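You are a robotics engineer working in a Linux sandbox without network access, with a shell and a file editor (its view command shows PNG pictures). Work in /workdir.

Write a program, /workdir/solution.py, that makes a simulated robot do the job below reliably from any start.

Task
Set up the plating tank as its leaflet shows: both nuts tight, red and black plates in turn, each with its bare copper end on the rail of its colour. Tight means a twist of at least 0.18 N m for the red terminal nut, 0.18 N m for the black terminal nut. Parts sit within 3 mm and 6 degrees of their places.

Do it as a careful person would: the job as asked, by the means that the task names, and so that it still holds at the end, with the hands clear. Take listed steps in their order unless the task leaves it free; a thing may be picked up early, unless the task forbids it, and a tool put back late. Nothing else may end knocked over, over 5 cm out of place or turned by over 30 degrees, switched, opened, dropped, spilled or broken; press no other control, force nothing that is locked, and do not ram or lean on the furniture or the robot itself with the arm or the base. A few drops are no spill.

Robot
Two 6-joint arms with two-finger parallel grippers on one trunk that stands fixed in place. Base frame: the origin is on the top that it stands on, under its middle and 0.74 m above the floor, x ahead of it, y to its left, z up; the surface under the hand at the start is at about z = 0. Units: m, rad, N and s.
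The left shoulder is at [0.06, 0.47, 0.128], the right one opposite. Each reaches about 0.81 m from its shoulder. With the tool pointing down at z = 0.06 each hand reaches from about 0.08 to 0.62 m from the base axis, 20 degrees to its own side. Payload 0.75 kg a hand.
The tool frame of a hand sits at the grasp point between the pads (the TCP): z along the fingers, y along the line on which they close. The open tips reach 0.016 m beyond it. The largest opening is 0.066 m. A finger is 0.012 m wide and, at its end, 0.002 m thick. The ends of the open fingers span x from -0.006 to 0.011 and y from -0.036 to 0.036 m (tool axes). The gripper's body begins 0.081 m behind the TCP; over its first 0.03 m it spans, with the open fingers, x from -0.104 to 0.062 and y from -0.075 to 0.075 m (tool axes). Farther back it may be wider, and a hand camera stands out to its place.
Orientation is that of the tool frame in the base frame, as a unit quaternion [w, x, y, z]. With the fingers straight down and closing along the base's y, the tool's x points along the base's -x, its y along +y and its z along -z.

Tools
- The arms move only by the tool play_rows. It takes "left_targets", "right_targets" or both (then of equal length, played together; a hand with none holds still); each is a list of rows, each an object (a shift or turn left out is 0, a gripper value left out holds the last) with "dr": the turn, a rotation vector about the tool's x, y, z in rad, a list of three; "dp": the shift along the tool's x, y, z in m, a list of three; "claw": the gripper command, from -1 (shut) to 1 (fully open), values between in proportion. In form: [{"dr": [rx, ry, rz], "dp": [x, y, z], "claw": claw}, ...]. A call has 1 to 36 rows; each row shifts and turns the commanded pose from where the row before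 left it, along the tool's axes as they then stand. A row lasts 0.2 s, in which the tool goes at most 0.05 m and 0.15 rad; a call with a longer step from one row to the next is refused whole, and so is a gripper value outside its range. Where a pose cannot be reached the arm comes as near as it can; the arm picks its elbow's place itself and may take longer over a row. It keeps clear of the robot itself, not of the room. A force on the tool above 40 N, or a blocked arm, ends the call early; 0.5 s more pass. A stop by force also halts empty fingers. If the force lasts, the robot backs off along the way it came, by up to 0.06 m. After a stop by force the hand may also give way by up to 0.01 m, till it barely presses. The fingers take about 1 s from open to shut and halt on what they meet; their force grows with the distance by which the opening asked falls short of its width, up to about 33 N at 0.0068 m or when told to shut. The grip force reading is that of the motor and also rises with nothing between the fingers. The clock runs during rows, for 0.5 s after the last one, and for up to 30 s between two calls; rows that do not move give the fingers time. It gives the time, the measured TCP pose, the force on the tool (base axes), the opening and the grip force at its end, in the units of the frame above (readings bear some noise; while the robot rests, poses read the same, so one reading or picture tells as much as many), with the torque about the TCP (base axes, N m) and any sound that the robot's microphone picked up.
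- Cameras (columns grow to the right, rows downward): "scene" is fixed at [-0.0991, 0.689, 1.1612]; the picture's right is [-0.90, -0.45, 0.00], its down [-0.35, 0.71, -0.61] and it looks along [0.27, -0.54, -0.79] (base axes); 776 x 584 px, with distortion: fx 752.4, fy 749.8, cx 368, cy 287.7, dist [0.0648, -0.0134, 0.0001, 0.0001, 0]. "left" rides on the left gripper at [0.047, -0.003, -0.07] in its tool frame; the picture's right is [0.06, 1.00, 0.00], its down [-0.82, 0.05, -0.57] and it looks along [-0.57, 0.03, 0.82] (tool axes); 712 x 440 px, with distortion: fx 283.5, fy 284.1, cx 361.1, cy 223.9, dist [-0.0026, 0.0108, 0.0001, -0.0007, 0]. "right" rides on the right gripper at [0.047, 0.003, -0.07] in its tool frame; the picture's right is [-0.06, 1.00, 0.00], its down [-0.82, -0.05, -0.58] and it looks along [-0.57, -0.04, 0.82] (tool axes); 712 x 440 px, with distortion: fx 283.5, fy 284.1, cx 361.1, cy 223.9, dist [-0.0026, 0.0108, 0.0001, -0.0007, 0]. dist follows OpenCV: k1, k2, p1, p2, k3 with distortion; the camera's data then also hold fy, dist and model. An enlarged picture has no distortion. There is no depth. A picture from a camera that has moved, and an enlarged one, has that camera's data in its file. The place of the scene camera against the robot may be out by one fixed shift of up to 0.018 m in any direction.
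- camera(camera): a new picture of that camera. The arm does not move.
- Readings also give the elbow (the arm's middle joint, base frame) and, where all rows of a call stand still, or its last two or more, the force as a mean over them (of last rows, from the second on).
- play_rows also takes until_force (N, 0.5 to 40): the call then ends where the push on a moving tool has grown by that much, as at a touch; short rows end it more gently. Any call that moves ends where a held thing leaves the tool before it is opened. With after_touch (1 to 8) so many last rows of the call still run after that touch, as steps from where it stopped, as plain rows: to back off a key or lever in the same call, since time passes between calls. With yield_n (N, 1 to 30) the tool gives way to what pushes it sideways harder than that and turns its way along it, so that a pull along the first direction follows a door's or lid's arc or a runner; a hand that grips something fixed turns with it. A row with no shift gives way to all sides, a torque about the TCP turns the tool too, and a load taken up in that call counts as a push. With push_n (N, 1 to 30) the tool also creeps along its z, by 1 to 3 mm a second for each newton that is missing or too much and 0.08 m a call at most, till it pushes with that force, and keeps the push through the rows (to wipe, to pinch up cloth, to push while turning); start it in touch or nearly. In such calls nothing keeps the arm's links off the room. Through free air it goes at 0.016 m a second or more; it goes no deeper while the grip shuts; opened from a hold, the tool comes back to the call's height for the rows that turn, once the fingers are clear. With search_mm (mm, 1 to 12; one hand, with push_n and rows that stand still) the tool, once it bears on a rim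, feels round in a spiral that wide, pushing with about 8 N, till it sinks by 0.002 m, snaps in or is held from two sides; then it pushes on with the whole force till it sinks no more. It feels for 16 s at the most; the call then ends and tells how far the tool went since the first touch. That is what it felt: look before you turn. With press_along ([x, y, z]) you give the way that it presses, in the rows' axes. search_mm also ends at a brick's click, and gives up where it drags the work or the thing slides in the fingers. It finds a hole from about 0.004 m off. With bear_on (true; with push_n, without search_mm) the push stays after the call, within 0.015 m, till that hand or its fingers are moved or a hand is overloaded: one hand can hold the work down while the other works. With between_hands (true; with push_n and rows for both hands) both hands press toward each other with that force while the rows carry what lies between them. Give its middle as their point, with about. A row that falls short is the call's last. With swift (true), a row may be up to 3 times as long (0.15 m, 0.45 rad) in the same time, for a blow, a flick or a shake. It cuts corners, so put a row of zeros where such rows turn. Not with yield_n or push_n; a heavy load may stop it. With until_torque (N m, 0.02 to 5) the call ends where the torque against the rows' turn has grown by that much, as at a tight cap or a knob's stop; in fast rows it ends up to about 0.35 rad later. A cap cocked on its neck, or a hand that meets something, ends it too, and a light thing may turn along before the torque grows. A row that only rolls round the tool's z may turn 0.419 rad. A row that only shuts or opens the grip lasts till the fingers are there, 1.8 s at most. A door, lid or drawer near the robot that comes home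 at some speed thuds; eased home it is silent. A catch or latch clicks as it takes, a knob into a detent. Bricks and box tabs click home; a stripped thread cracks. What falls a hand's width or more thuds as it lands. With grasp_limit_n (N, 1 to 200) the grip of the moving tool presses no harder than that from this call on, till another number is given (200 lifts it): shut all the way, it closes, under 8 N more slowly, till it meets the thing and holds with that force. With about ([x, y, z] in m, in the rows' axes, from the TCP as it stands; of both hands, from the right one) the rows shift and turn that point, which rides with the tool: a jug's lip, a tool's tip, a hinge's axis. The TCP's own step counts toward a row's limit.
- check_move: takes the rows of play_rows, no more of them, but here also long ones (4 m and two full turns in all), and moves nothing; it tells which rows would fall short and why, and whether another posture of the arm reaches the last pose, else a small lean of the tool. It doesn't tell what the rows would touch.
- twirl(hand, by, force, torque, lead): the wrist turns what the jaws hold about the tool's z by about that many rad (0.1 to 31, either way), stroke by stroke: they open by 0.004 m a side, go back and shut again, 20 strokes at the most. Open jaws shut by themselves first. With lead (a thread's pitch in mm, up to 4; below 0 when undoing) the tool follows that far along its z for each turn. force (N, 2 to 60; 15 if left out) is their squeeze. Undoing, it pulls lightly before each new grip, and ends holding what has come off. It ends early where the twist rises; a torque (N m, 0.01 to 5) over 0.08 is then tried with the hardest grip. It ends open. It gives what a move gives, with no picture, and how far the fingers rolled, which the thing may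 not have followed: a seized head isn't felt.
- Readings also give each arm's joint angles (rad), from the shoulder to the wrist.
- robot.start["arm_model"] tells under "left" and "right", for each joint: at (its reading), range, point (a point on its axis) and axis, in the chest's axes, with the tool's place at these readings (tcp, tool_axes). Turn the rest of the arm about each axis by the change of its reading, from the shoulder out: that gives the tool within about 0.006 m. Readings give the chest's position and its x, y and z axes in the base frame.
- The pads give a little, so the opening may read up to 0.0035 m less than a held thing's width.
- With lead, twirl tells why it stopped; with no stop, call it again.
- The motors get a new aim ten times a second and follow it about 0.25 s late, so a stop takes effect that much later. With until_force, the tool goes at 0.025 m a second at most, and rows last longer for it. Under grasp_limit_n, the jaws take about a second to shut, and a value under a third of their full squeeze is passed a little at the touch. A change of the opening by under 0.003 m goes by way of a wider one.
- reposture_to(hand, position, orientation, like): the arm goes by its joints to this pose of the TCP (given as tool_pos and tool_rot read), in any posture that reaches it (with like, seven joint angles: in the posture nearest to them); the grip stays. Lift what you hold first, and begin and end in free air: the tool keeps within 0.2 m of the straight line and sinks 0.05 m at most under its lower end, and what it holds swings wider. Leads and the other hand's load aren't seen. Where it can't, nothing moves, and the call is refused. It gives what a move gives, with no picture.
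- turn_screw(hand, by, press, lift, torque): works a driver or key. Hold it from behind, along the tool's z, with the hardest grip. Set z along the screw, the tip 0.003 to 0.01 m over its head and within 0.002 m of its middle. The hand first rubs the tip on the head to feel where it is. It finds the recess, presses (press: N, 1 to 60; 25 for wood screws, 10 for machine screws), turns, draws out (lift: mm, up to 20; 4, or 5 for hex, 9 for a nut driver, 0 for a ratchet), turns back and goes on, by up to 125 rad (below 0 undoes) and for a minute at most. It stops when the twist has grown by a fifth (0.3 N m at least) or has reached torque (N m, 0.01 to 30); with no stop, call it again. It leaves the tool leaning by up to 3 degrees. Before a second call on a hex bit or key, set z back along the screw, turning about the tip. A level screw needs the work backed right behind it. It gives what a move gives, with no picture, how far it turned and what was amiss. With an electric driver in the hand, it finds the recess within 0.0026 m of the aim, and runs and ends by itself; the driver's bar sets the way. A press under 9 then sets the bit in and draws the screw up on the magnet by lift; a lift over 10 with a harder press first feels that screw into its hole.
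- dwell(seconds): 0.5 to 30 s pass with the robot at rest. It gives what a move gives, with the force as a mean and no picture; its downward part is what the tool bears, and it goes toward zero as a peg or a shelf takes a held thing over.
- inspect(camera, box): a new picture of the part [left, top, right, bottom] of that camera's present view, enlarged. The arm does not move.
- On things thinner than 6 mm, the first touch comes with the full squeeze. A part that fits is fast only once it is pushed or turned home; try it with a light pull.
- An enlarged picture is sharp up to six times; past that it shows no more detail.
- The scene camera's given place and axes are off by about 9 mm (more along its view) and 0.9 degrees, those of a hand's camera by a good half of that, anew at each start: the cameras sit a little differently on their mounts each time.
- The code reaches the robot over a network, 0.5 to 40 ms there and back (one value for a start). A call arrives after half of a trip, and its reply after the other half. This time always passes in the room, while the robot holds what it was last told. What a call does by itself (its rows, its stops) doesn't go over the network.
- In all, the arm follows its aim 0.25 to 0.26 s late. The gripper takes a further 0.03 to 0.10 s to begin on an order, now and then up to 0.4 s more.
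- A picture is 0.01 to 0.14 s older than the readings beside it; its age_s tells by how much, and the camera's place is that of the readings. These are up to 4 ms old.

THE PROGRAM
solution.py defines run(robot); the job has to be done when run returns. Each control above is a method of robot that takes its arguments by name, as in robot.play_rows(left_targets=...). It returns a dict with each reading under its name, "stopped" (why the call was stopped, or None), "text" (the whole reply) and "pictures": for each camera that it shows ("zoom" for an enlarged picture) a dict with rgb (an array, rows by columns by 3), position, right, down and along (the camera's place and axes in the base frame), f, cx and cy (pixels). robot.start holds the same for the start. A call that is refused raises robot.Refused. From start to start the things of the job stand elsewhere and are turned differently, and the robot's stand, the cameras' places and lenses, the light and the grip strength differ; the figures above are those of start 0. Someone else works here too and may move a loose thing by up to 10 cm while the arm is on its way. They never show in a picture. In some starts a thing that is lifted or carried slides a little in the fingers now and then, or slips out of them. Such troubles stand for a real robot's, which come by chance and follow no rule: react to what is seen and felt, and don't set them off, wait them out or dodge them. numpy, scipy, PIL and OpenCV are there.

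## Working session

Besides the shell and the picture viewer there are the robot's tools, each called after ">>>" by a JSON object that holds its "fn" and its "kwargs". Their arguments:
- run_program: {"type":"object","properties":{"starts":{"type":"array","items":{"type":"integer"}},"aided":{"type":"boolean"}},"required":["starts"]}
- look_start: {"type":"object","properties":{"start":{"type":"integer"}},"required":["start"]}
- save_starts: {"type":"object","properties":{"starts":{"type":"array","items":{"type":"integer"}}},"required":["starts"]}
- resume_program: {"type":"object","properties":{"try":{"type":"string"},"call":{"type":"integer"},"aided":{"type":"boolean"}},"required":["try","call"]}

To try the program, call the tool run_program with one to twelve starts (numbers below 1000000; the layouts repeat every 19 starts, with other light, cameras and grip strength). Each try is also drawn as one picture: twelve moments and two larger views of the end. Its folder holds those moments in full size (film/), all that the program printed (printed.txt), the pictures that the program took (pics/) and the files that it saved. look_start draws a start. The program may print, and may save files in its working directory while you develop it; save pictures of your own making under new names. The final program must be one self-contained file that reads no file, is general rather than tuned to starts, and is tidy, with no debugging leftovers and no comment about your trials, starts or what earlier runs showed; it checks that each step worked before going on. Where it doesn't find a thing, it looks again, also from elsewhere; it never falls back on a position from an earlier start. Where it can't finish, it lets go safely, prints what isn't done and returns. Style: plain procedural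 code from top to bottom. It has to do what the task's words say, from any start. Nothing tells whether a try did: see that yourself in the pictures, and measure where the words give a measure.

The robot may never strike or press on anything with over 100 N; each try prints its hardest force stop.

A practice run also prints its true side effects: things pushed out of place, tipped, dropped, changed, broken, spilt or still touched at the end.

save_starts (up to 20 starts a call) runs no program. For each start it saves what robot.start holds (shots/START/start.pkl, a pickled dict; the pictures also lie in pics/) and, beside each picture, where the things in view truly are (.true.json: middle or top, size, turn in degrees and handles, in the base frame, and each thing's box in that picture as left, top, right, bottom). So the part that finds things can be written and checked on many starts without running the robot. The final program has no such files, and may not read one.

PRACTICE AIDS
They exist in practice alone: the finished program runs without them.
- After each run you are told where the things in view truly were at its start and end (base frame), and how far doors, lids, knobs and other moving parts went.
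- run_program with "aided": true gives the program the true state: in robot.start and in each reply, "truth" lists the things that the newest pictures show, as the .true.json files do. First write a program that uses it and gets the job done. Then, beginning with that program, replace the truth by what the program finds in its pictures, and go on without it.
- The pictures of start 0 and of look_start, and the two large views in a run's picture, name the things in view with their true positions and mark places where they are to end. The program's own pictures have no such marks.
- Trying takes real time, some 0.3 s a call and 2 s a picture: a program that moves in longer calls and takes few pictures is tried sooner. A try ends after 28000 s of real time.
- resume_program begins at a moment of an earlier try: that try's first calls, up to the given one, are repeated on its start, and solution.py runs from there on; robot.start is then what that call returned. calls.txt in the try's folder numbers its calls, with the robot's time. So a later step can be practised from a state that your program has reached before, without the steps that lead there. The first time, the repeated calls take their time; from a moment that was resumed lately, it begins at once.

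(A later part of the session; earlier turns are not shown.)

```bash
cd /workdir && cat src/d_vision.py src/e_find.py
```

```text
# ---------------------------------------------------------------- pictures

NEAR_BOX = [118, 0, 594, 294]
WIDE_BOX = [0, 0, 712, 440]


def take_view(arm, crop=WIDE_BOX):
    picture = world.robot.inspect(camera=arm.name, box=crop)['pictures']['zoom']
    return Record(arm=arm, q=arm.q, image=picture['rgb'].astype('f4'), size=np.array(picture['rgb'].shape[1::-1]),
                  f=picture['f'], centre=np.array([picture['cx'], picture['cy']]), maps={},
                  fingers=make_shape(finger_solids(arm.opening / MM), step=2))


def camera_pose(view):
    return tool_pose(view.arm, view.q) @ view.arm.eye


def pixels(view, points):
    return points[..., :2] / np.maximum(points[..., 2:], 0.005) * view.f + view.centre


def likeness(rgb, colour):
    """How well pixels match the colours with these indices, from 0 to 1."""
    level = np.log(rgb + 8)
    red, green, blue = level[..., 0], level[..., 1], level[..., 2]
    tone, total = TONE_TABLE[colour], 0
    for k, value in enumerate((red - green, green - blue, np.maximum(np.maximum(red, green), blue))):
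        total = total + np.maximum(abs(value - tone[..., k]) / tone[..., k + 3] - 0.7, 0) ** 2
    return np.exp(-0.5 * total)


def colour_map(view, colour):
    """The likeness of a colour all over a picture; -1 on the fingers and on the border."""
    if colour not in view.maps:
        smooth = cv2.GaussianBlur(view.image, (0, 0), 0.7)
        found = likeness(smooth, colour)
        if colour == COLOUR['grey']:
            # In dim light the tray is as grey as the sparger on it, which is still the darker of the two.
            level = np.log(smooth.max(2) + 8)
            usual = cv2.GaussianBlur(level * found, (0, 0), 12) / (cv2.GaussianBlur(found, (0, 0), 12) + 1e-6)
            found = found * (1 - np.tanh((level - usual - 0.03) / 0.06)) / 2
        found = cv2.GaussianBlur(found, (0, 0), 0.8)
        for solid in view.fingers.solids:
            corners = pixels(view, apply(inv(view.arm.eye), solid.corners)).round().astype('i4')
            cv2.fillConvexPoly(found, cv2.convexHull(corners), -1)
        view.maps[colour] = cv2.rectangle(found, (0, 0), tuple(view.size - 1), -1)
    return view.maps[colour]


def first_hits(shape, placed, rays):
    """For rays from the camera (z = 1): the depth and the index of the first solid of a shape that they meet."""
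    depth, index = np.full(len(rays), np.inf), np.full(len(rays), -1)
    origin, x, y = inv(placed)[:3, 3], rays[:, 0], rays[:, 1]
    for k, solid in enumerate(shape.solids):
        corners = apply(placed, solid.corners)
        flat = corners[:, :2] / np.maximum(corners[:, 2:], 1e-4)
        low, high = flat.min(0), flat.max(0)
        near = np.flatnonzero((x >= low[0]) & (x <= high[0]) & (y >= low[1]) & (y <= high[1]))
        if len(near):
            slope = rays[near] @ (placed[:3, :3] @ solid.planes[:, :3].T) + 1e-12
            cut = -(solid.planes[:, :3] @ origin + solid.planes[:, 3]) / slope
            enter, leave = np.where(slope < 0, cut, 0).max(1), np.where(slope > 0, cut, np.inf).min(1)
            hit = (enter < leave) & (enter < depth[near])
            depth[near[hit]], index[near[hit]] = enter[hit], k
    return depth, index


def scenery(view, but=None):
    """The fingers and the known things that are not in a thing's own model: each (shape, pose in the camera's frame)."""
    to_camera = inv(camera_pose(view))
    return [(view.fingers, inv(view.arm.eye))] + [
        (thing.shape, inv(view.arm.eye) @ thing.pose if thing.hand is view.arm else to_camera @ world_pose(thing))
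        for thing in known_things() if thing is not but and not (thing.done and but is world.tank)]


def outline(view, shape, placed, others):
    """The visible edge points of a shape: indices, normals in the picture, lengths as seen and the colours beyond."""
    sight = shape.points - inv(placed)[:3, 3]
    index = np.flatnonzero(((shape.side_a * sight).sum(1) * (shape.side_b * sight).sum(1) < 0)
                           & (shape.colour != COLOUR['blind']))
    points = apply(placed, shape.points[index])
    uv = pixels(view, points)
    inside = (points[:, 2] > 0.01) & (uv > 4).all(1) & (uv < view.size - 5).all(1)
    index, points = index[inside], points[inside]
    normal = np.cross(shape.along[index], sight[index])
    length = shape.length[index] * norm(normal, axis=1) / norm(sight[index], axis=1)
    normal *= np.sign((normal * (shape.side_a + shape.side_b)[index]).sum(1))[:, None]
    normal = (normal @ placed[:3, :3].T)[:, :2]
    normal /= norm(normal, axis=1)[:, None] + 1e-12
    gap = np.c_[normal, np.zeros(len(index))] * 1.5 / view.f
    rays = np.vstack([points / points[:, 2:] - gap, points / points[:, 2:] + gap])
    depth, own = first_hits(shape, placed, rays)
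    colour = np.array([solid.colour for solid in shape.solids] + [-1])[own]
    for other, there in others:
        other_depth, hit = first_hits(other, there, rays)
        nearer = other_depth < depth - 1.0 * MM
        depth[nearer], own[nearer] = other_depth[nearer], -1
        colours = np.array([COLOUR['blind'] if other is view.fingers else solid.colour for solid in other.solids])
        colour[nearer] = colours[hit[nearer]]
    n = len(index)
    beyond = colour[n:]
    keep = ((own[:n] == shape.solid[index]) & (beyond != shape.colour[index]) & (beyond != COLOUR['blind'])
            & ((depth[n:] > points[:, 2] - 4 * MM) | (own[n:] >= 0)))
    return index[keep], normal[keep], length[keep], beyond[keep]


def find_edges(view, uv, normal, inner, outer, reach):
    """For each outline point: the offset along its normal to the likeliest edge, and that edge's score."""
    steps = np.arange(-reach - 2, reach + 2.1)
    line = uv[:, None] + normal[:, None] * steps[:, None]
    tangent = (normal[:, ::-1] * [1, -1])[:, None]
    profile = sum(cv2.remap(view.image, (line + tangent * side).astype('f4'), None, cv2.INTER_LINEAR,
                            borderMode=cv2.BORDER_REPLICATE) for side in (-1.5, 0, 1.5)) / 3
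    slope = norm(profile[:, 2:] - profile[:, :-2], axis=2)
    before, here, after = slope[:, :-2], slope[:, 1:-1], slope[:, 2:]
    inner, outer = inner[:, None], outer[:, None]
    beyond = np.where(outer >= 0, likeness(profile[:, 4:], outer), 1)
    beyond *= np.where(inner < COLOUR['grey'], 1 - 0.7 * likeness(profile[:, 4:], inner), 1)
    beyond *= (inner != COLOUR['pit']) | (profile[:, :-4].sum(2) < 0.8 * profile[:, 4:].sum(2))
    score = here / (here + 25) * likeness(profile[:, :-4], inner) * (0.15 * (inner != COLOUR['pit']) + 0.85 * beyond)
    score *= ((here >= before) & (here > after) & (here > 7)) * np.exp(-0.7 * (steps[2:-2] / reach) ** 2)
    best = np.arange(len(uv)), score.argmax(1)
    curve = before[best] - 2 * here[best] + after[best] - 1e-6
    return steps[2:-2][best[1]] + np.clip(0.5 * (before[best] - after[best]) / curve, -0.5, 0.5), score[best]


def find_dots(view, uv, reach):
    """For each of these places: the way to the likeliest small dark spot, and that spot's score."""
    if 'dots' not in view.maps:
        down, right = np.gradient(cv2.GaussianBlur(np.log(view.image.sum(2) + 24), (0, 0), 1.0))
        (yy, xy), xx = np.gradient(down), np.gradient(right, axis=1)
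        view.maps['dots'] = np.maximum(xx + yy - np.hypot(xx - yy, 2 * xy), 0)
    ways = np.mgrid[-reach:reach + 0.1:0.5, -reach:reach + 0.1:0.5].reshape(2, -1).T
    found = cv2.remap(view.maps['dots'], (uv[:, None] + ways).astype('f4'), None, cv2.INTER_CUBIC)
    found *= np.exp(-0.7 * (ways ** 2).sum(1) / reach ** 2)
    top = found.max(1, keepdims=True)
    weights = np.maximum(found - 0.6 * top, 1e-9) * (norm(ways - ways[found.argmax(1), None], axis=2) < 2)
    return weights @ ways / weights.sum(1, keepdims=True), 6 * top[:, 0]


def fit_shape(view, shape, start, expected, covariance, others, reaches=(9, 5, 3, 3)):
    """Fits a shape's pose in the camera's frame to a picture, given a prior; tells how much of the outline agrees."""
    placed, prior = start, inv(covariance)
    for turn, reach in enumerate(reaches):
        if turn % 2 == 0:
            index, normal, length, beyond = outline(view, shape, placed, others)
            points = shape.points[index]
            if len(index) < 8:
                return Record(placed=placed, quality=0.0, seen=0.0, support=0.0, shown=0.0, snug=0.0, surprise=0.0)
        uv = pixels(view, apply(placed, points))
        offset, score = find_edges(view, uv, normal, shape.colour[index], beyond, reach)
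        dots = shape.colour[index] == COLOUR['dot']
        if dots.any():
            ways, score[dots] = find_dots(view, pixels(view, apply(placed, shape.middles[index[dots]])), reach)
            offset[dots] = (ways * normal[dots]).sum(1)
        target = uv + normal * offset[:, None]
        trust = np.minimum(score / 0.3, 1) * (score > 0.04) * np.minimum(length / (3 * MM), 1) * (1 + 7 * dots)
        for step in range(5):
            there = apply(placed, points)
            miss = ((target - pixels(view, there)) * normal).sum(1)
            pull = np.c_[normal, -(normal * there[:, :2]).sum(1) / there[:, 2]] * view.f / there[:, 2:] @ placed[:3, :3]
            jacobian = np.c_[pull, np.cross(points, pull)]
            weight = trust / (1 + (miss / max(0.7, reach / 2 * 0.7 ** step)) ** 2) ** 2
            information = jacobian.T @ (jacobian * weight[:, None])
            gradient = jacobian.T @ (weight * miss) - prior @ between(expected, placed)
            placed = placed @ twist(np.linalg.solve(information + prior, gradient))
    agrees = (abs(miss) < np.maximum(1.2, 0.55 * MM * view.f / there[:, 2])) & (score > 0.08)
    snug = np.average(np.exp(-miss ** 2) * agrees, weights=length * (shape.colour[index] != COLOUR['steel']) + 1e-9)
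    support = (length * (1 + 3 * dots))[agrees].sum()
    length = length * ((shape.colour[index] < COLOUR['steel']) + 4 * dots * agrees)
    delta = between(expected, placed)
    return Record(placed=placed, information=information, delta=delta, surprise=delta @ prior @ delta, snug=snug, support=support,
                  quality=length[agrees].sum() / (length.sum() + 1e-9), seen=length[agrees].sum(), shown=length.sum(), uv=pixels(view, there), ok=agrees, index=index, miss=miss, mm=there[:, 2] / view.f / MM, score=score, beyond=beyond)


def mark_scores(view, marks, rotations, positions):
    """How well colour marks agree with a picture, for arrays of poses in the camera's frame."""
    total = 1
    for colour, points, wanted in marks:
        there = (points @ np.swapaxes(rotations, -1, -2).astype('f4')) + positions[..., None, :].astype('f4')
        scale = np.float32(view.f) / np.maximum(there[..., 2], 0.005)
        u, v = (np.clip(there[..., k] * scale + np.float32(view.centre[k] + 0.5), 0, view.size[k] - 1).astype('i4')
                for k in (0, 1))
        value = colour_map(view, colour)[v, u]
        agreement = np.where(value < 0, 0.4, value if wanted else 1 - value).mean(-1)
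        total = total * (0.05 + 0.95 * agreement if wanted else 0.25 + 0.75 * agreement)
    return total


# ---------------------------------------------------------------- the filter

ARM_STATES = 18


def known_things():
    return [thing for thing in world.things if thing.pose is not None and not (thing.seated and world.tank.pose is None)]


def world_pose(thing):
    if thing.hand:
        return tool_pose(thing.hand) @ thing.pose
    return world.tank.pose @ thing.pose if thing.seated else thing.pose


def set_pose(thing, matrix, covariance, hand=None, seated=False):
    """Starts a thing's estimate anew: in the base frame, in the frame of the hand that holds it, or in the tank's."""
    thing.pose, thing.hand, thing.seated = matrix, hand, seated
    world.covariance[thing.slot, :] = 0
    world.covariance[:, thing.slot] = 0
    world.covariance[thing.slot, thing.slot] = covariance


def loosen(thing, covariance):
    world.covariance[thing.slot, thing.slot] += covariance


def expect(view, thing):
    """A thing's pose in the camera's frame, and its Jacobian over the filter's state. No thing: the fingers."""
    arm = view.arm
    jacobian = np.zeros((6, len(world.covariance)))
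    if thing is None:
        placed = inv(arm.eye)
    elif thing.hand is arm:
        placed = inv(arm.eye) @ thing.pose
    else:
        placed = inv(camera_pose(view)) @ world_pose(thing)
        to_thing = -adjoint(inv(world_pose(thing)) @ arm.base)
        jacobian[:, arm.first:arm.first + 6] = to_thing @ chain(arm, view.q + arm.offset)[1]
        jacobian[:, arm.first + 6:arm.first + 12] = to_thing @ adjoint(pose(arm.shoulder))
        if thing.seated:
            jacobian[:, world.tank.slot] = adjoint(inv(thing.pose))
    jacobian[:, arm.first + 12:arm.first + 18] = -adjoint(inv(placed))
    if thing is not None:
        jacobian[:, thing.slot] = np.eye(6)
    doubt, distance = jacobian @ world.covariance @ jacobian.T, norm(placed[:3, 3])
    return placed, jacobian, doubt + 0.01 * np.diag(np.diag(doubt)) + spread(0.15 + 6 * distance ** 2, 0.05 + 0.5 * distance)


def absorb(fit, jacobian, covariance):
    """Takes a fit into the filter."""
    link = world.covariance @ jacobian.T
    change = link @ np.linalg.solve(covariance, fit.delta)
    gain = fit.information @ inv(np.eye(6) + covariance @ fit.information)
    world.covariance -= link @ (gain + gain.T) @ link.T / 2
    for arm in world.arms:
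        offset, base, eye = change[arm.first:arm.first + ARM_STATES].reshape(3, 6)
        arm.offset = arm.offset + offset
        arm.base = arm.base @ pose(arm.shoulder) @ twist(base) @ pose(-arm.shoulder)
        arm.eye = arm.eye @ twist(eye)
    for thing in world.things:
        if thing.pose is not None:
            thing.pose = thing.pose @ twist(change[thing.slot])


# ---------------------------------------------------------------- finding things

# The plates' rack and the probes' holder (mm): how far they go on past the last part, half their width, their height.
STANDS = {'plate': (22, 52, 80), 'probe': (24, 18, 45)}
CELL = 5 * MM
CELLS = np.stack(np.meshgrid(np.arange(0, 0.66, CELL), np.arange(-0.6, 0.6, CELL), 0.0, indexing='ij'), -1)[:, :, 0]


def climb(view, shape, start, covariance, rounds=(1, 0.6, 0.3, 0.15), count=150):
    """Shifts and turns a pose at random, within a covariance, toward a better mark score."""
    root, best, top = np.linalg.cholesky(covariance), start, 0
    for scale in rounds:
        steps = world.random.standard_normal((count, 6)) @ root.T * scale
        steps[0] = 0
        turn = np.cross(np.eye(3), steps[:, None, 3:])
        scores = mark_scores(view, shape.marks, best[:3, :3] @ (np.eye(3) + turn + turn @ turn / 2), apply(best, steps[:, :3]))
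        best, top = best @ twist(steps[scores.argmax()]), scores.max()
    return best, top


def measure(view, thing, tries=0):
    """Fits a thing near where it is expected; tries adds wider searches within its uncertainty."""
    shape = view.fingers if thing is None else thing.model
    expected, jacobian, covariance = expect(view, thing)
    others = [] if thing is None else scenery(view, thing)
    best = fit_shape(view, shape, expected, expected, covariance, others)
    shown = best.shown
    for attempt in range(tries):
        if best.quality > 0.9:
            break
        if shape.marks and attempt % 2:
            start, reaches = climb(view, shape, expected, covariance, count=400)[0], (14, 9, 5, 3, 3)
        else:
            start = expected @ twist(np.linalg.cholesky(covariance) @ world.random.standard_normal(6) * (attempt > 0))
            reaches = (25, 18, 12, 8, 5, 3, 3) if thing else (60, 40, 25, 14, 9, 5, 3)
        fit = fit_shape(view, shape, start, expected, covariance, others, reaches)
        if merit(fit) > 1.03 * merit(best):
            best = fit
    best.jacobian, best.covariance, best.shown = jacobian, covariance, shown
    return best


def merit(fit):
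    return fit.quality * fit.support * (fit.surprise < 30)


def credible(fit, thing):
    return fit.quality > thing.least_quality and fit.seen > thing.least_seen and fit.surprise < 30


def misled(view, thing, fit):
    """Whether a fit has caught on the wrong edges: the thing's own colour is missing, or it lies farther along."""
    if not thing.grasps or thing.hand:
        return False
    shifts, rotation = np.arange(-100, 101, 4) * MM, fit.placed[:3, :3]
    scores = mark_scores(view, thing.shape.marks, rotation, apply(fit.placed, shifts[:, None] * [1, 0, 0]))
    gain = scores.max() / scores[abs(shifts) < 5 * MM].max()
    return (mark_scores(view, thing.shape.marks[:1], rotation, fit.placed[:3, 3]) < 0.2
            or (thing.kind in ('sparger', 'rail') and gain > 1.8 + 1.2 * thing.seated + 0.3 * thing.failures))


def track(view, thing, tries=0):
    """Updates a thing from a picture if it shows there as expected."""
    fit = measure(view, thing, tries)
    if fit.seen: DEBUG("track", thing.name, view.arm.name, fit.quality, fit.seen, fit.surprise, (fit.delta*1000).round(), (np.sqrt(np.diag(fit.covariance))*1000).round())
    found = credible(fit, thing) and not misled(view, thing, fit)
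    if found:
        absorb(fit, fit.jacobian, fit.covariance)
    return found


def calibrate_eye(views):
    """Finds the camera's place on the hand from the fingers, which stay dark while the background changes."""
    view = Record(**vars(views[0]))
    view.image = np.max([v.image for v in views], axis=0)
    fit = measure(view, None, tries=25)
    if fit.quality < 0.75:
        raise Trouble(f'the {view.arm.name} camera does not show its fingers')
    absorb(fit, fit.jacobian, fit.covariance)


def guesses(view, thing, rest):
    """Poses (score, base frame) in a rest at which the thing's marks match a picture."""
    shape, camera = thing.shape, camera_pose(view)
    colour, anchor = shape.marks[0][0], rest.rotation @ shape.marks[0][1][0]
    height = rest.height + anchor[2]
    step = max(2, round(thing.grain * view.f / (camera[2, 3] - height)))
    uv = np.argwhere(colour_map(view, colour)[::step, ::step] > 0.35)[:, ::-1] * step
    rays = np.c_[(uv - view.centre) / view.f, np.ones(len(uv))]
    sight = rays @ camera[:3, :3].T
    depth = (height - camera[2, 3]) / np.minimum(sight[:, 2], -1e-6)
    spots = camera[:3, 3] + sight * depth[:, None]
    keep = (spots[:, 0] > -0.02) & (spots[:, 0] < 0.72) & (abs(spots[:, 1]) < 0.8) & (depth > 0)
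    stands = [(stand, inv(camera) @ there) for kind, stand, there in world.stands if kind != thing.kind]
    for other, there in scenery(view, thing) + stands:
        other_depth, hit = first_hits(other, there, rays)
        keep &= (hit < 0) | (other_depth > depth + 12 * MM)
    spots = world.random.permutation(spots[keep])[:4000]
    if not len(spots):
        return []
    turns = np.array([rot_z(yaw * DEG) for yaw in rest.yaws])
    to_camera = inv(camera)
    rotations = to_camera[:3, :3] @ turns @ rest.rotation
    scores = np.vstack([mark_scores(view, shape.marks, rotations, apply(to_camera, part[:, None] - turns @ anchor))
                        for part in np.array_split(spots, 1 + len(spots) * len(turns) // 20000)])
    found = []
    while len(found) < 8 and scores.max() > 0.06:
        spot, yaw = np.unravel_index(scores.argmax(), scores.shape)
        found.append((scores.max(), pose(spots[spot] - turns[yaw] @ anchor, turns[yaw] @ rest.rotation)))
        alike = turns[:, :, 0] @ turns[yaw, :, 0] > np.cos(25 * DEG)
        scores[np.ix_(norm(spots - spots[spot], axis=1) < 12 * MM, alike)] = 0
    return found


def upright_doubt(matrix, shift_mm, turn_deg):
    """The covariance of a pose from its standard deviations along and about the axes of its parent frame."""
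    to_thing = adjoint(pose(rotation=matrix[:3, :3].T))
    return to_thing @ spread(shift_mm, turn_deg) @ to_thing.T


def rest_covariance(matrix, rest):
    return upright_doubt(matrix, [15, 15, rest.height_doubt], [rest.tilt_doubt, rest.tilt_doubt, 8])


def detect(views, thing, rests):
    """Searches pictures for a thing in any of these rests and starts its estimate at the best match."""
    thing.pose, thing.hand, thing.seated, candidates, best = None, None, False, [], None
    for view in views:
        to_camera = inv(camera_pose(view))
        for rest in rests:
            for score, matrix in guesses(view, thing, rest):
                doubt = spread(2, 1) + rest_covariance(matrix, rest) / 4
                start, score = climb(view, thing.shape, to_camera @ matrix, doubt)
                candidates.append((score, view, rest, matrix, start))
    candidates.sort(key=lambda candidate: -candidate[0])
    for score, view, rest, matrix, start in candidates[:60 if thing.kind == 'nut' else 14]:
        if best and best[0] > 0.9 * score ** 0.3:
            break
        set_pose(thing, matrix, rest_covariance(matrix, rest))
        expected, jacobian, covariance = expect(view, thing)
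        fit = fit_shape(view, thing.model, start, expected, covariance, scenery(view, thing))
        worth = fit.snug * rest.odds * score ** 0.3 * min(1, fit.seen / thing.least_seen / 2)
        DEBUG('cand', thing.name, score, tilt_of(matrix)/DEG, fit.snug, fit.quality, fit.seen, getattr(fit,'surprise',0), matrix[:3, 3])
        spot = (camera_pose(view) @ fit.placed)[:3, 3]
        taken = any(other is not thing and other.kind == thing.kind and norm(world_pose(other)[:3, 3] - spot) < 10 * MM
                    for other in known_things())
        if credible(fit, thing) and not taken and (best is None or worth > best[0]):
            best = worth, view, rest, matrix, fit, jacobian, covariance
    thing.pose = None
    if best is None:
        return False
    worth, view, rest, matrix, fit, jacobian, covariance = best
    set_pose(thing, matrix, rest_covariance(matrix, rest))
    absorb(fit, jacobian, covariance)
    DEBUG('found', thing.name, worth, fit.quality, fit.seen)
    for other in views:
        if other is not view and thing.kind != 'leaflet':
            track(other, thing, tries=8 if thing is world.tank else 2)
    return True


def note_stands(kind):
    """Puts a box where the upright things of a kind stand in a row: the plates' rack or the probes' holder."""
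    spots = np.array([thing.pose[:3, 3] for thing in world.things if thing.kind == kind and thing.pose is not None
                      and not thing.seated and thing.hand is None and tilt_of(thing.pose) < 15 * DEG])
    if len(spots) == sum(thing.kind == kind for thing in world.things):
        half_length, half_width, height = STANDS[kind]
        middle = spots.mean(0) * [1, 1, 0]
        along = np.linalg.svd((spots - middle)[:, :2])[2][0]
        reach = (spots - middle)[:, :2] @ along / MM
        shape = make_shape([('white', box(reach.min() - half_length, reach.max() + half_length, -half_width, half_width,
                                          0, height))])
        world.stands = [stand for stand in world.stands if stand[0] != kind]
        world.stands.append((kind, shape, pose(middle, rot_z(np.arctan2(along[1], along[0])))))


def find_things(views):
    """Searches pictures for all things whose places are not known."""
    for thing in world.things:
        rests = [rest for rest in thing.rests if not rest.fallen or thing.failures or thing.origin is not None]
        if thing.pose is None and detect(views, thing, rests) and thing.kind in STANDS:
            note_stands(thing.kind)


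def map_table(views):
    """Marks the cells of the table that have its own colour in at least one picture."""
    world.bare = np.zeros(CELLS.shape[:2], bool)
    for arm in world.arms:
        tints = []
        for view in (view for view in views if view.arm is arm):
            uv = pixels(view, apply(inv(camera_pose(view)), CELLS)).astype('f4')
            level = np.log(cv2.remap(cv2.blur(view.image, (3, 3)), uv, None, cv2.INTER_LINEAR) + 8)
            shown = cv2.remap(colour_map(view, COLOUR['white']) + 1, uv, None, cv2.INTER_NEAREST) > 0.5
            tints.append(np.where(shown, level[..., 0] - level[..., 2], np.nan))
        world.bare |= (abs(np.array(tints) - np.nanpercentile(tints, 30)) < 0.09).any(0)
```

```bash
cd /workdir && cat src/g_setup.py src/h_move.py src/i_look.py
```

```text
# ---------------------------------------------------------------- the things and the robot

RIM = 95.5 * MM


def make_rest(height, yaws, rotation=np.eye(3), height_doubt=0.5, tilt_doubt=0.5, odds=1.0, fallen=False):
    """A way to lie: the origin's height (mm), the yaws to try, and how sure height (mm) and tilt (degrees) are.

    Ways in which only a fallen thing lies are tried when a thing has been looked for in vain, or has been lifted.
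    """
    return Record(height=height * MM, yaws=yaws, rotation=rotation, height_doubt=height_doubt, tilt_doubt=tilt_doubt,
                  odds=odds, fallen=fallen)


def make_grasps(pinch, depth, floor, width, gap, yaws, cost=0.0, leans=range(-48, 49, 8), pad=2.5):
    """Ways to pinch a point of a thing (mm), so far from the fingertips and with these no lower than the floor."""
    grasps = []
    for lean in leans:
        point = np.array(pinch, float)
        point[2] = max(point[2], floor + depth * np.cos(lean * DEG) + 8.5 * abs(np.sin(lean * DEG)))
        for yaw in yaws:
            rotation = pointing(yaw * DEG, lean * DEG)
            grasps.append(Record(tool=pose((point - rotation @ [pad, 0, 15.9 - depth]) * MM, rotation), pinch=point * MM,
                                 width=width * MM, opening=(width + 2 * gap) * MM, lean=lean, yaw=yaw,
                                 cost=cost + min((lean / 25) ** 2, 4)))
    return grasps


# For each kind, in mm: how far it must be lifted to come free; how far over its place it begins to enter, is lined up
# once more, and how far past it it is pressed; how much of its outline a picture must show; how finely it is sought.
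LENGTHS = ('lift', 'entry', 'pause', 'past', 'least_seen', 'grain')
# Then the share of its outline that must fit, and the yaws at which it is the same.
KINDS = {
    'tank': ((0, 0, 0, 0, 200, 6), 0.55, [0]),
    'leaflet': ((0, 0, 0, 0, 150, 10), 0.35, [0]),
    'sparger': ((45, 77, 8, 0.5, 200, 4), 0.45, [0]),
    'rail': ((30, 12.5, 0, 2.5, 150, 4), 0.55, [0, 180]),
    'nut': ((25, 2, 0, 3.5, 35, 3), 0.75, range(0, 360, 15)),
    'plate': ((90, 70, 14, 2, 85, 3.5), 0.4, [0]),
    'probe': ((55, 60, 0, 2, 30, 2), 0.55, range(0, 360, 15)),
}


def add_thing(name, kind, shape, rests, grasps=(), place=(0, 0, 0), yaw=0):
    """Lists a thing with its place (mm, degrees) in the tank's frame."""
    first, (lengths, least_quality, like_yaws) = 2 * ARM_STATES + 6 * len(world.things), KINDS[kind]
    thing = Record(name=name, kind=kind, shape=shape, model=shape, rests=rests, grasps=grasps, least_quality=least_quality,
                   turns=[pose(rotation=rot_z(like * DEG)) for like in like_yaws], round=len(like_yaws) > 2,
                   place=pose(np.array(place) * MM, rot_z(yaw * DEG)), slot=slice(first, first + 6),
                   pose=None, origin=None, hand=None, seated=False, done=False, failures=0, idle=[], turned=0,
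                   **dict(zip(LENGTHS, np.array(lengths) * MM)))
    world.things.append(thing)
    return thing


def make_things():
    """Lists the things in the order in which they are sought."""
    world.things, fine, coarse = [], range(0, 360, 4), range(0, 360, 15)
    world.tank = add_thing('tank', 'tank', tank_shape(), [make_rest(95.5, fine, height_doubt=0.3, tilt_doubt=0.1)])

    rests = [make_rest(83, fine, height_doubt=1, tilt_doubt=1.5)]
    rests += [make_rest(7, fine, rot_x(roll * DEG), 6, 6, fallen=True) for roll in (-88, 88)]
    grasps = (make_grasps((0, 0, 19), 8, 9, 7.9, 3.5, (0, 180)) + make_grasps((0, 0, 19), 8, 9.5, 31.6, 4, (90, 270), 0.5)
              + make_grasps((0, 0, 20), 2, 9.5, 31.6, 4, (90, 270), 12, (-56, -48, 48, 56)))
    for colour, yaw, xs in (('red', 90, (-72, -24, 24, 72)), ('black', -90, (-48, 0, 48))):
        shape = plate_shape(colour)
        for k, x in enumerate(xs):
            add_thing(f'{colour} plate {k + 1}', 'plate', shape, rests, grasps, (x, 0, 5), yaw)

    grasps = [grasp for yaw in coarse for grasp in make_grasps((-88, 0, 109), 10, 98, 14, 5, [yaw], 3 * np.cos(yaw * DEG) ** 2, range(-16, 49, 8))]
    add_thing('sparger', 'sparger', sparger_shape(), [make_rest(8, fine, height_doubt=4, tilt_doubt=2)], grasps, (0, 0, -79.5))

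    rests = [make_rest(8, np.arange(0, 360, 2.4), height_doubt=8, tilt_doubt=5)]
    rests += [make_rest(13, np.arange(0, 360, 2.4), rot_x(90 * DEG), 8, 5, fallen=True)]
    grasps = [grasp for x in (12, -12, 36, -36) for grasp in make_grasps((x, 0, 9), 6, 2.5, 13.6, 4, (0, 180), (x / 30) ** 2)]
    grasps += make_grasps((0, 0, 9), 3, 6, 38.8, 2.3, (90, 270), 3, range(-16, 17, 8))
    grasps += make_grasps((0, 0, 9), 2, 2, 38.8, 2.3, (90, 270), 14, (-56, -48, -40, 40, 48, 56))
    for colour, y in (('red', 50), ('black', -50)):
        add_thing(f'{colour} rail', 'rail', rail_shape(colour), rests, grasps, (0, y, 0))

    for name, colour, cap, stem, x, y in (('heater', 'orange', 9.9, 7, -107, 0), ('probe', 'green', 7.9, 5, 107, 18),
                                          ('thermometer', 'yellow', 7.4, 3, 107, -18)):
        rests = [make_rest(8, [0], height_doubt=1, tilt_doubt=2), make_rest(cap, fine, rot_y(89 * DEG), 5, 5, fallen=True)]
        # Leaning toward its own side, the camera looks along the stem and sees little of it.
        grasps = (make_grasps((0, 0, 79), 8, 65, 2 * cap, 4, coarse, 0, range(-48, 9, 8))
                  + make_grasps((0, 0, 79), 8, 65, 2 * cap, 4, coarse, 8, range(16, 49, 8))
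                  + make_grasps((0, 0, 78), 3, 65, 2 * cap, 4, coarse, 6, (-56, -48)))
        add_thing(name, 'probe', probe_shape(colour, cap, stem), rests, grasps, (x, y, -60))

    world.leaflet = add_thing('leaflet', 'leaflet', leaflet_shape(), [make_rest(3, range(-30, 31, 3), rot_y(30 * DEG), 2, 1)])

    rests = [make_rest(3, [0], height_doubt=5, tilt_doubt=5), make_rest(6, range(0, 360, 30), rot_y(47 * DEG), 4, 6, 0.9),
             make_rest(15, range(0, 360, 30), rot_y(90 * DEG), 4, 5, 0.9),
             make_rest(20, [0], rot_y(180 * DEG), 5, 5, 0.8, fallen=True)]
    world.nut_grasps = (make_grasps((0, 0, 14), 4, 10, 25.6, 4, coarse, leans=[0], pad=0)
                        + make_grasps((0, 0, 14), 4, 9, 25.6, 4, coarse, 14, leans=[-15, 15]))
    grasps = world.nut_grasps + make_grasps((0, 0, 11.4), 5, 2, 25.6, 4, coarse, 0.2, np.r_[-176:0:8, 8:177:8])
    for colour, y in (('red', 50), ('black', -50)):
        add_thing(f'{colour} nut', 'nut', nut_shape(colour), rests, grasps, (104, y, 11))


def make_arm(name, side, start):
    arm = Record(name=name, side=side, shoulder=np.array([0.06, 0.47 * side, 0.128]), first=ARM_STATES * (side < 0),
                 offset=np.zeros(6), base=np.eye(4), bias=np.zeros(6), held=None, synced=False)
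    arm.q = np.delete(start['arm_model'][name]['at'], 2)
    arm.aim, arm.opening = arm.q.copy(), start[name + '_gripper_width']
    picture = start['pictures'][name]
    axes = np.array([picture['right'], picture['down'], picture['along']]).T
    arm.eye = inv(chain(arm, arm.q)[0]) @ pose(picture['position'], cv2.Rodrigues(cv2.Rodrigues(axes)[0])[0])
    arm.home = np.array([0, -0.3, 1.4, 0, 1.75, 0])
    return arm


def set_up(robot):
    world.robot, world.random, world.hands, world.bare, world.slots = robot, np.random.default_rng(0), {}, None, []
    world.arms = [make_arm('left', 1, robot.start), make_arm('right', -1, robot.start)]
    make_things()
    trunk = make_shape([('grey', lathe(0, 0, [(58, 0), (58, 70)])), ('grey', lathe(0, 0, [(30, 70), (30, 600)], 10))], step=10)
    foot = make_shape([('grey', lathe(0, 0, [(100, 0), (100, 15), (60, 50), (60, 130)], 24))], step=10)
    world.stands = [('trunk', trunk, np.eye(4))] + [('foot', foot, pose(arm.shoulder * [1, 1, 0])) for arm in world.arms]
    doubt = np.r_[0.025, 0.02, 0.025, 0.045, 0.04, 0.04, [2 * MM] * 3, [0.25 * DEG] * 3, [4.5 * MM] * 3, [0.4 * DEG] * 3]
    world.covariance = np.diag(np.r_[doubt, doubt, np.zeros(6 * len(world.things))] ** 2)


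# ---------------------------------------------------------------- moving

CRUISE = 0.15
WIDE_OPEN = 66 * MM
# The hand behind the fingers: their runner, the camera, the bracket opposite and the wrist.
BODY = [('blind', corners) for corners in (box(-31, 27, -75, 75, -106, -79), box(27, 62, -14, 14, -92, -68),
                                           box(-112, -31, -25, 25, -134, -88), box(-48, 48, -48, 48, -230, -106))]


def take_in(reply):
    """Notes the joint readings, refined by the tool's position, the openings and the torques about the vertical."""
    for arm in world.arms:
        q = np.delete(reply[arm.name + '_joint angles'], 2)
        tool, motion = chain(arm, q)
        shifts = motion[:3] + np.cross(motion[3:].T, tool[:3, 3]).T
        arm.q = q + np.linalg.pinv(shifts) @ (reply[arm.name + '_tool_pos'] - tool[:3, 3])
        arm.opening, arm.twist = reply[arm.name + '_gripper_width'], reply[arm.name + '_torque'][2]


def aim_for(arm, q, heading=0):
    """The aim that brings the soft joints to readings q: ahead of their sag, and of their friction where they move."""
    reach = abs(0.306 * np.sin(q[1] + 0.196) + FOREARM * np.sin(q[1] + q[2]))
    sag, friction = np.array([0, 50 * reach - 5, 11, 0, 0, 0]), np.array([5.3, 27 * reach, 8.5, 1.3, 2.5, 4])
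    return q + arm.bias + (friction * heading - sag) / 1000


def lose_aim(arm):
    arm.aim, arm.synced = aim_for(arm, arm.q), False


def command(arm, control, **arguments):
    """Calls one of the robot's controls for an arm; a stop or a refusal is a trouble."""
    try:
        reply = control(**arguments)
        take_in(reply)
        why = reply['stopped']
    except world.robot.Refused as refusal:
        why = str(refusal)
    if why:
        lose_aim(arm)
        raise Trouble(f'the {arm.name} arm was stopped ({why})')


def sync(arm):
    """Sets the arm's aim outright: rows only shift it, and a stop leaves it unknown."""
    arm.bias = np.zeros(6)
    arm.aim, arm.synced = aim_for(arm, arm.q), True
    tool = chain(arm, arm.aim)[0]
    turn = Rotation.from_matrix(tool[:3, :3]).as_quat()
    command(arm, world.robot.reposture_to, hand=arm.name, position=tool[:3, 3].tolist(),
            orientation=np.roll(turn, 1).tolist(), like=np.insert(arm.aim, 2, 0).tolist())


def play(arm, rows):
    for first in range(0, len(rows), 36):
        command(arm, world.robot.play_rows, **{arm.name + '_targets': rows[first:first + 36]})


def rows_to(arm, aim):
    """The rows that take the arm's aim to these joint angles; a mere roll may go faster."""
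    turn = 0.14 if (aim != arm.aim)[:5].any() else 0.36
    for count in range(1 + int(abs(aim - arm.aim).max() / turn), 200):
        tools = [chain(arm, q)[0] for q in np.linspace(arm.aim, aim, count + 1)]
        steps = [between(a, b).round(9) for a, b in zip(tools, tools[1:])]
        if all(norm(step[:3]) < 0.04 and norm(step[3:]) < turn for step in steps):
            break
    arm.aim = aim
    return [{'dp': step[:3].tolist(), 'dr': step[3:].tolist()} for step in steps]


def follow(arm, path, gain=0.6, start=None):
    """Leads the joint readings along a path, and learns a share of what they miss its end by."""
    rows, wanted, heading = [], arm.q if start is None else start, np.zeros(6)
    for q in path:
        moves = abs(q - wanted) > [0.0008, 0.0015, 0.0015, 0.0015, 0.0015, 0.0015]
        heading, wanted = np.where(moves, np.sign(q - wanted), heading), np.where(moves, q, wanted)
        rows += rows_to(arm, aim_for(arm, wanted, heading))
    play(arm, rows + [{}] * (len(rows) > 2 or start is not None))
    DEBUG('follow', arm.name, (arm.q - wanted) * 1000, heading, arm.bias * 1000)
    miss = between(tool_pose(arm, wanted), tool_pose(arm))
    if norm(miss[:3]) > 30 * MM or norm(miss[3:5]) > 0.1 or abs(miss[5]) > 0.5:
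        lose_aim(arm)
        raise Trouble(f'the {arm.name} arm did not get where it was sent')
    step = gain * (wanted - arm.q)
    arm.bias = arm.bias + step / max(abs(step).max() / 0.02, 1)


def joints_for(arm, tool):
    q = joints(arm, tool)
    if q is None:
        raise Trouble(f'a pose is out of the {arm.name} arm\'s reach')
    return q


def astray(arm, tool):
    """How far the fingertips, or the corners of what they hold, are beside where this tool pose would put them."""
    points = apply(arm.held.pose, arm.held.shape.corners) if arm.held else np.array(box(-0.02, 0.02, -0.02, 0.02, 0, 0.016))
    return norm((apply(tool_pose(arm), points) - apply(tool, points)) * [1, 1, 0.3], axis=1).max()


def settle(arm, tool, within=0.7 * MM):
    """Brings the tool to a nearby pose, by as many small corrections as the soft joints need."""
    goal = joints_for(arm, tool)
    for attempt in range(7):
        if astray(arm, tool) < within * (1 + attempt / 8):
            break
        follow(arm, np.linspace(arm.q, goal, 2 + int(astray(arm, tool) / 0.01))[1:])
    DEBUG('settle', attempt, astray(arm, tool) * 1000)


def column(arm, tool, height, start=None):
    """The joint readings from a tool pose straight up by a height, or as far as the arm reaches."""
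    path = [joints_for(arm, tool) if start is None else start]
    path += [joints(arm, raised(tool, h), -0.04) for h in np.linspace(0, height, 2 + int(height / 0.01))[1:]]
    return path[:[q is None for q in path + [None]].index(True)]


def rise(arm, height):
    follow(arm, column(arm, tool_pose(arm), height, arm.q))


def descend(arm, tool, height, within):
    """Goes over a tool pose and then straight down to a height over it."""
    drop = tool_pose(arm)[2, 3] - tool[2, 3] - height
    if drop > 3 * MM:
        follow(arm, column(arm, raised(tool, height), drop)[::-1])
    settle(arm, raised(tool, height), within)


def lower(arm, tool, height):
    """Comes straight down to a pose from a height over it, pushing a few newtons at most; tells the height left."""
    free_bias = arm.bias
    for step in [*np.linspace(height, 0, 2 + int(height / 0.004))[1:], 0, 0]:
        follow(arm, [joints_for(arm, raised(tool, step))], gain=0.5)
        added = arm.bias - free_bias
        push = norm(between(tool_pose(arm), tool_pose(arm, arm.q + added)) * [1, 1, 1, 0.2, 0.2, 0.2])
        arm.bias = free_bias + added / max(push / (5 * MM), 1)
        left = tool_pose(arm)[2, 3] - tool[2, 3]
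        DEBUG('lower', step * 1000, (tool_pose(arm)[:3, 3] - raised(tool, step)[:3, 3]) * 1000)
        if left - step > 6 * MM or (step == 0 and left < 1 * MM):
            break
    if left > 1 * MM:
        arm.bias = free_bias
    play(arm, rows_to(arm, aim_for(arm, arm.q)))
    return left


def grip(arm, opening):
    play(arm, [{'claw': float(np.clip((opening + 0.5 * MM) / (33 * MM) - 1, -1, 1)) if opening else -1.0}, {}])


def hand_solids(opening):
    key = round(opening / MM)
    if key not in world.hands:
        world.hands[key] = make_shape(finger_solids(key, (-6, 11)) + BODY, step=50).solids
    return world.hands[key]


def obstacles(but=None):
    """Points on the edges of all known things and stands."""
    placed = [(thing.shape, world_pose(thing)) for thing in known_things() if thing.hand is None and thing is not but]
    placed += [(shape, there) for kind, shape, there in world.stands]
    leaflet = [apply(there, [(0, y, z) for y in np.arange(-0.2, 0.21, 0.02) for z in np.arange(0.02, 0.3, 0.02)])
               for shape, there in placed if shape is world.leaflet.shape]
    return np.vstack([apply(there, shape.points) for shape, there in placed] + leaflet)


def gaps(solids, placed, points):
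    """For each solid: about how far the nearest of the points is, up to 30 mm."""
    local, found = apply(inv(placed), points[norm(points - placed[:3, 3], axis=1) < 0.28]), []
    for solid in solids:
        near = local[((local > solid.corners.min(0) - 0.03) & (local < solid.corners.max(0) + 0.03)).all(1)]
        found.append((near @ solid.planes[:, :3].T + solid.planes[:, 3]).max(1).min(initial=0.03))
    return np.array(found)


def lowest(arm, tool):
    """The lowest corner of the hand and its load at a tool pose."""
    corners = apply(tool, np.vstack([solid.corners for solid in hand_solids(arm.opening)]
                                    + ([apply(arm.held.pose, arm.held.shape.corners)] if arm.held else [])))
    return corners[corners[:, 2].argmin()]


def headroom(arm, tool):
    return max(CRUISE - lowest(arm, tool)[2], 0)


def lifted(arm, q):
    """The joints with the arm swung up at the shoulder till the hand and its load pass over everything."""
    q = q.copy()
    for _ in range(3):
        low = lowest(arm, tool_pose(arm, q))
        q[1] -= max(CRUISE - low[2], 0) / max(norm((low - arm.shoulder)[:2]), 0.2)
    return q


def route(arm, start, goal):
    return [lifted(arm, q) for q in np.linspace(start, goal, 2 + int(abs(goal - start).max() / 0.06))]


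def room_along(arm, path):
    points = obstacles()
    points = points[points[:, 2] > CRUISE - 0.015]
    tools = [tool_pose(arm, q) for q in path]
    room = [gaps(hand_solids(arm.opening), tool, points).min() for tool in tools]
    return min(room + [gaps(arm.held.shape.solids, tool @ arm.held.pose, points).min() for tool in tools if arm.held])


def leave(arm):
    if not arm.synced or abs(arm.bias).max() > 0.02:
        follow(arm, [lifted(arm, arm.q)])
        sync(arm)


def park(arm):
    if abs(arm.q - arm.home).max() > 0.1:
        leave(arm)
        follow(arm, route(arm, arm.q, arm.home))


def travel(arm, goal):
    """Goes up, over and down to these joint readings, with the other arm out of the way."""
    park(world.arms[arm.side > 0])
    leave(arm)
    path = route(arm, arm.q, goal)
    if room_along(arm, path) < 0.012:
        detours = [route(arm, arm.q, via) + route(arm, via, goal) for via in
                   (np.r_[(arm.q[0] + goal[0]) / 2, arm.home[1:5], roll] for roll in (arm.q[5], goal[5]))]
        path = max([path] + detours, key=lambda candidate: room_along(arm, candidate))
    for k in range(6):
        world.covariance[arm.first + k, arm.first + k] += 0.001 ** 2 * norm(goal - arm.q)
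    follow(arm, path + [goal])


# ---------------------------------------------------------------- looking about

# Where the left camera goes to see the table: x, y, z, yaw and lean (degrees). The right one mirrors it.
SURVEY = [(0.28, 0.03, 0.42, -90, 22), (0.29, 0.2, 0.43, -90, 17), (0.31, 0.37, 0.44, -90, 17), (0.33, 0.53, 0.44, 90, 17)]
AHEAD = 0.2, 0.2, 0.42, -20, 48


def view_from(arm, spot, shake=0, crop=NEAR_BOX):
    """A picture from a spot, changed by as much of the shake as the arm reaches."""
    for share in (1, 0.5, 0):
        x, y, z, yaw, lean = np.add(spot, share * shake)
        rotation = pointing(yaw * arm.side * DEG, lean * DEG)
        tool = pose([x, y * arm.side, z] - rotation @ arm.eye[:3, 3], rotation)
        if joints(arm, tool, 0.1) is not None:
            break
    travel(arm, joints_for(arm, tool))
    return take_view(arm, crop)


def view_of(arm, point, distance, crop=NEAR_BOX):
    """A picture of a point from a distance, from one of the sides that the arm reaches easily."""
    choices = []
    for yaw in range(0, 360, 20):
        for lean in (10, 20, 30, 40):
            rotation = pointing(yaw * DEG, lean * DEG)
            sight = rotation @ rot_y(-14 * DEG)[:, 2]
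            q = joints(arm, pose(point - distance * sight - rotation @ arm.eye[:3, 3], rotation), 0.1)
            if q is not None and q[2] > 0.6:
                choices.append((abs(lean - 15) / 15 + abs(q - arm.q).max() / 3 + world.random.random(), q))
    for cost, q in sorted(choices, key=lambda choice: choice[0]):
        if room_along(arm, [lifted(arm, q)]) > 0.02:
            travel(arm, lifted(arm, q))
            return take_view(arm, crop)
    raise Trouble(f'the {arm.name} camera cannot be brought over a place')


def confirm(views, thing):
    """Refines a thing's place from pictures, or drops it if none of them shows the thing there."""
    loosen(thing, spread(1, 0.5))
    if not sum(track(view, thing, tries=2) for view in views):
        thing.pose = None


def survey():
    """Looks the whole table over, drops the places that no longer hold and searches for what is missing."""
    views, shake = [], world.random.uniform(-1, 1, 5) * [0.02, 0.04, 0.01, 30, 6] * (world.bare is not None)
    for arm in world.arms:
        if not arm.held:
            grip(arm, WIDE_OPEN)
        views += [view_from(arm, spot, shake) for spot in SURVEY]
        if world.bare is None:
            calibrate_eye(views[-len(SURVEY):])
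        if world.leaflet.pose is None and arm.side > 0:
            views.append(view_from(arm, AHEAD, crop=WIDE_BOX))
    if world.tank.pose is not None:
        confirm(views, world.tank)
    if world.tank.pose is None and not detect(views, world.tank, world.tank.rests):
        raise Trouble('the tank is not to be seen')
    for arm in world.arms[::-1]:
        views.append(view_of(arm, world.tank.pose[:3, 3], 0.33))
        track(views[-1], world.tank, tries=8)
    for thing in world.things:
        if thing.grasps and not thing.done and not thing.hand:
            if thing.pose is None and thing.origin is not None:
                set_pose(thing, thing.place, spread(2, 2), seated=True)
            if thing.pose is not None:
                confirm(views, thing)
    find_things(views)
    map_table(views)
```

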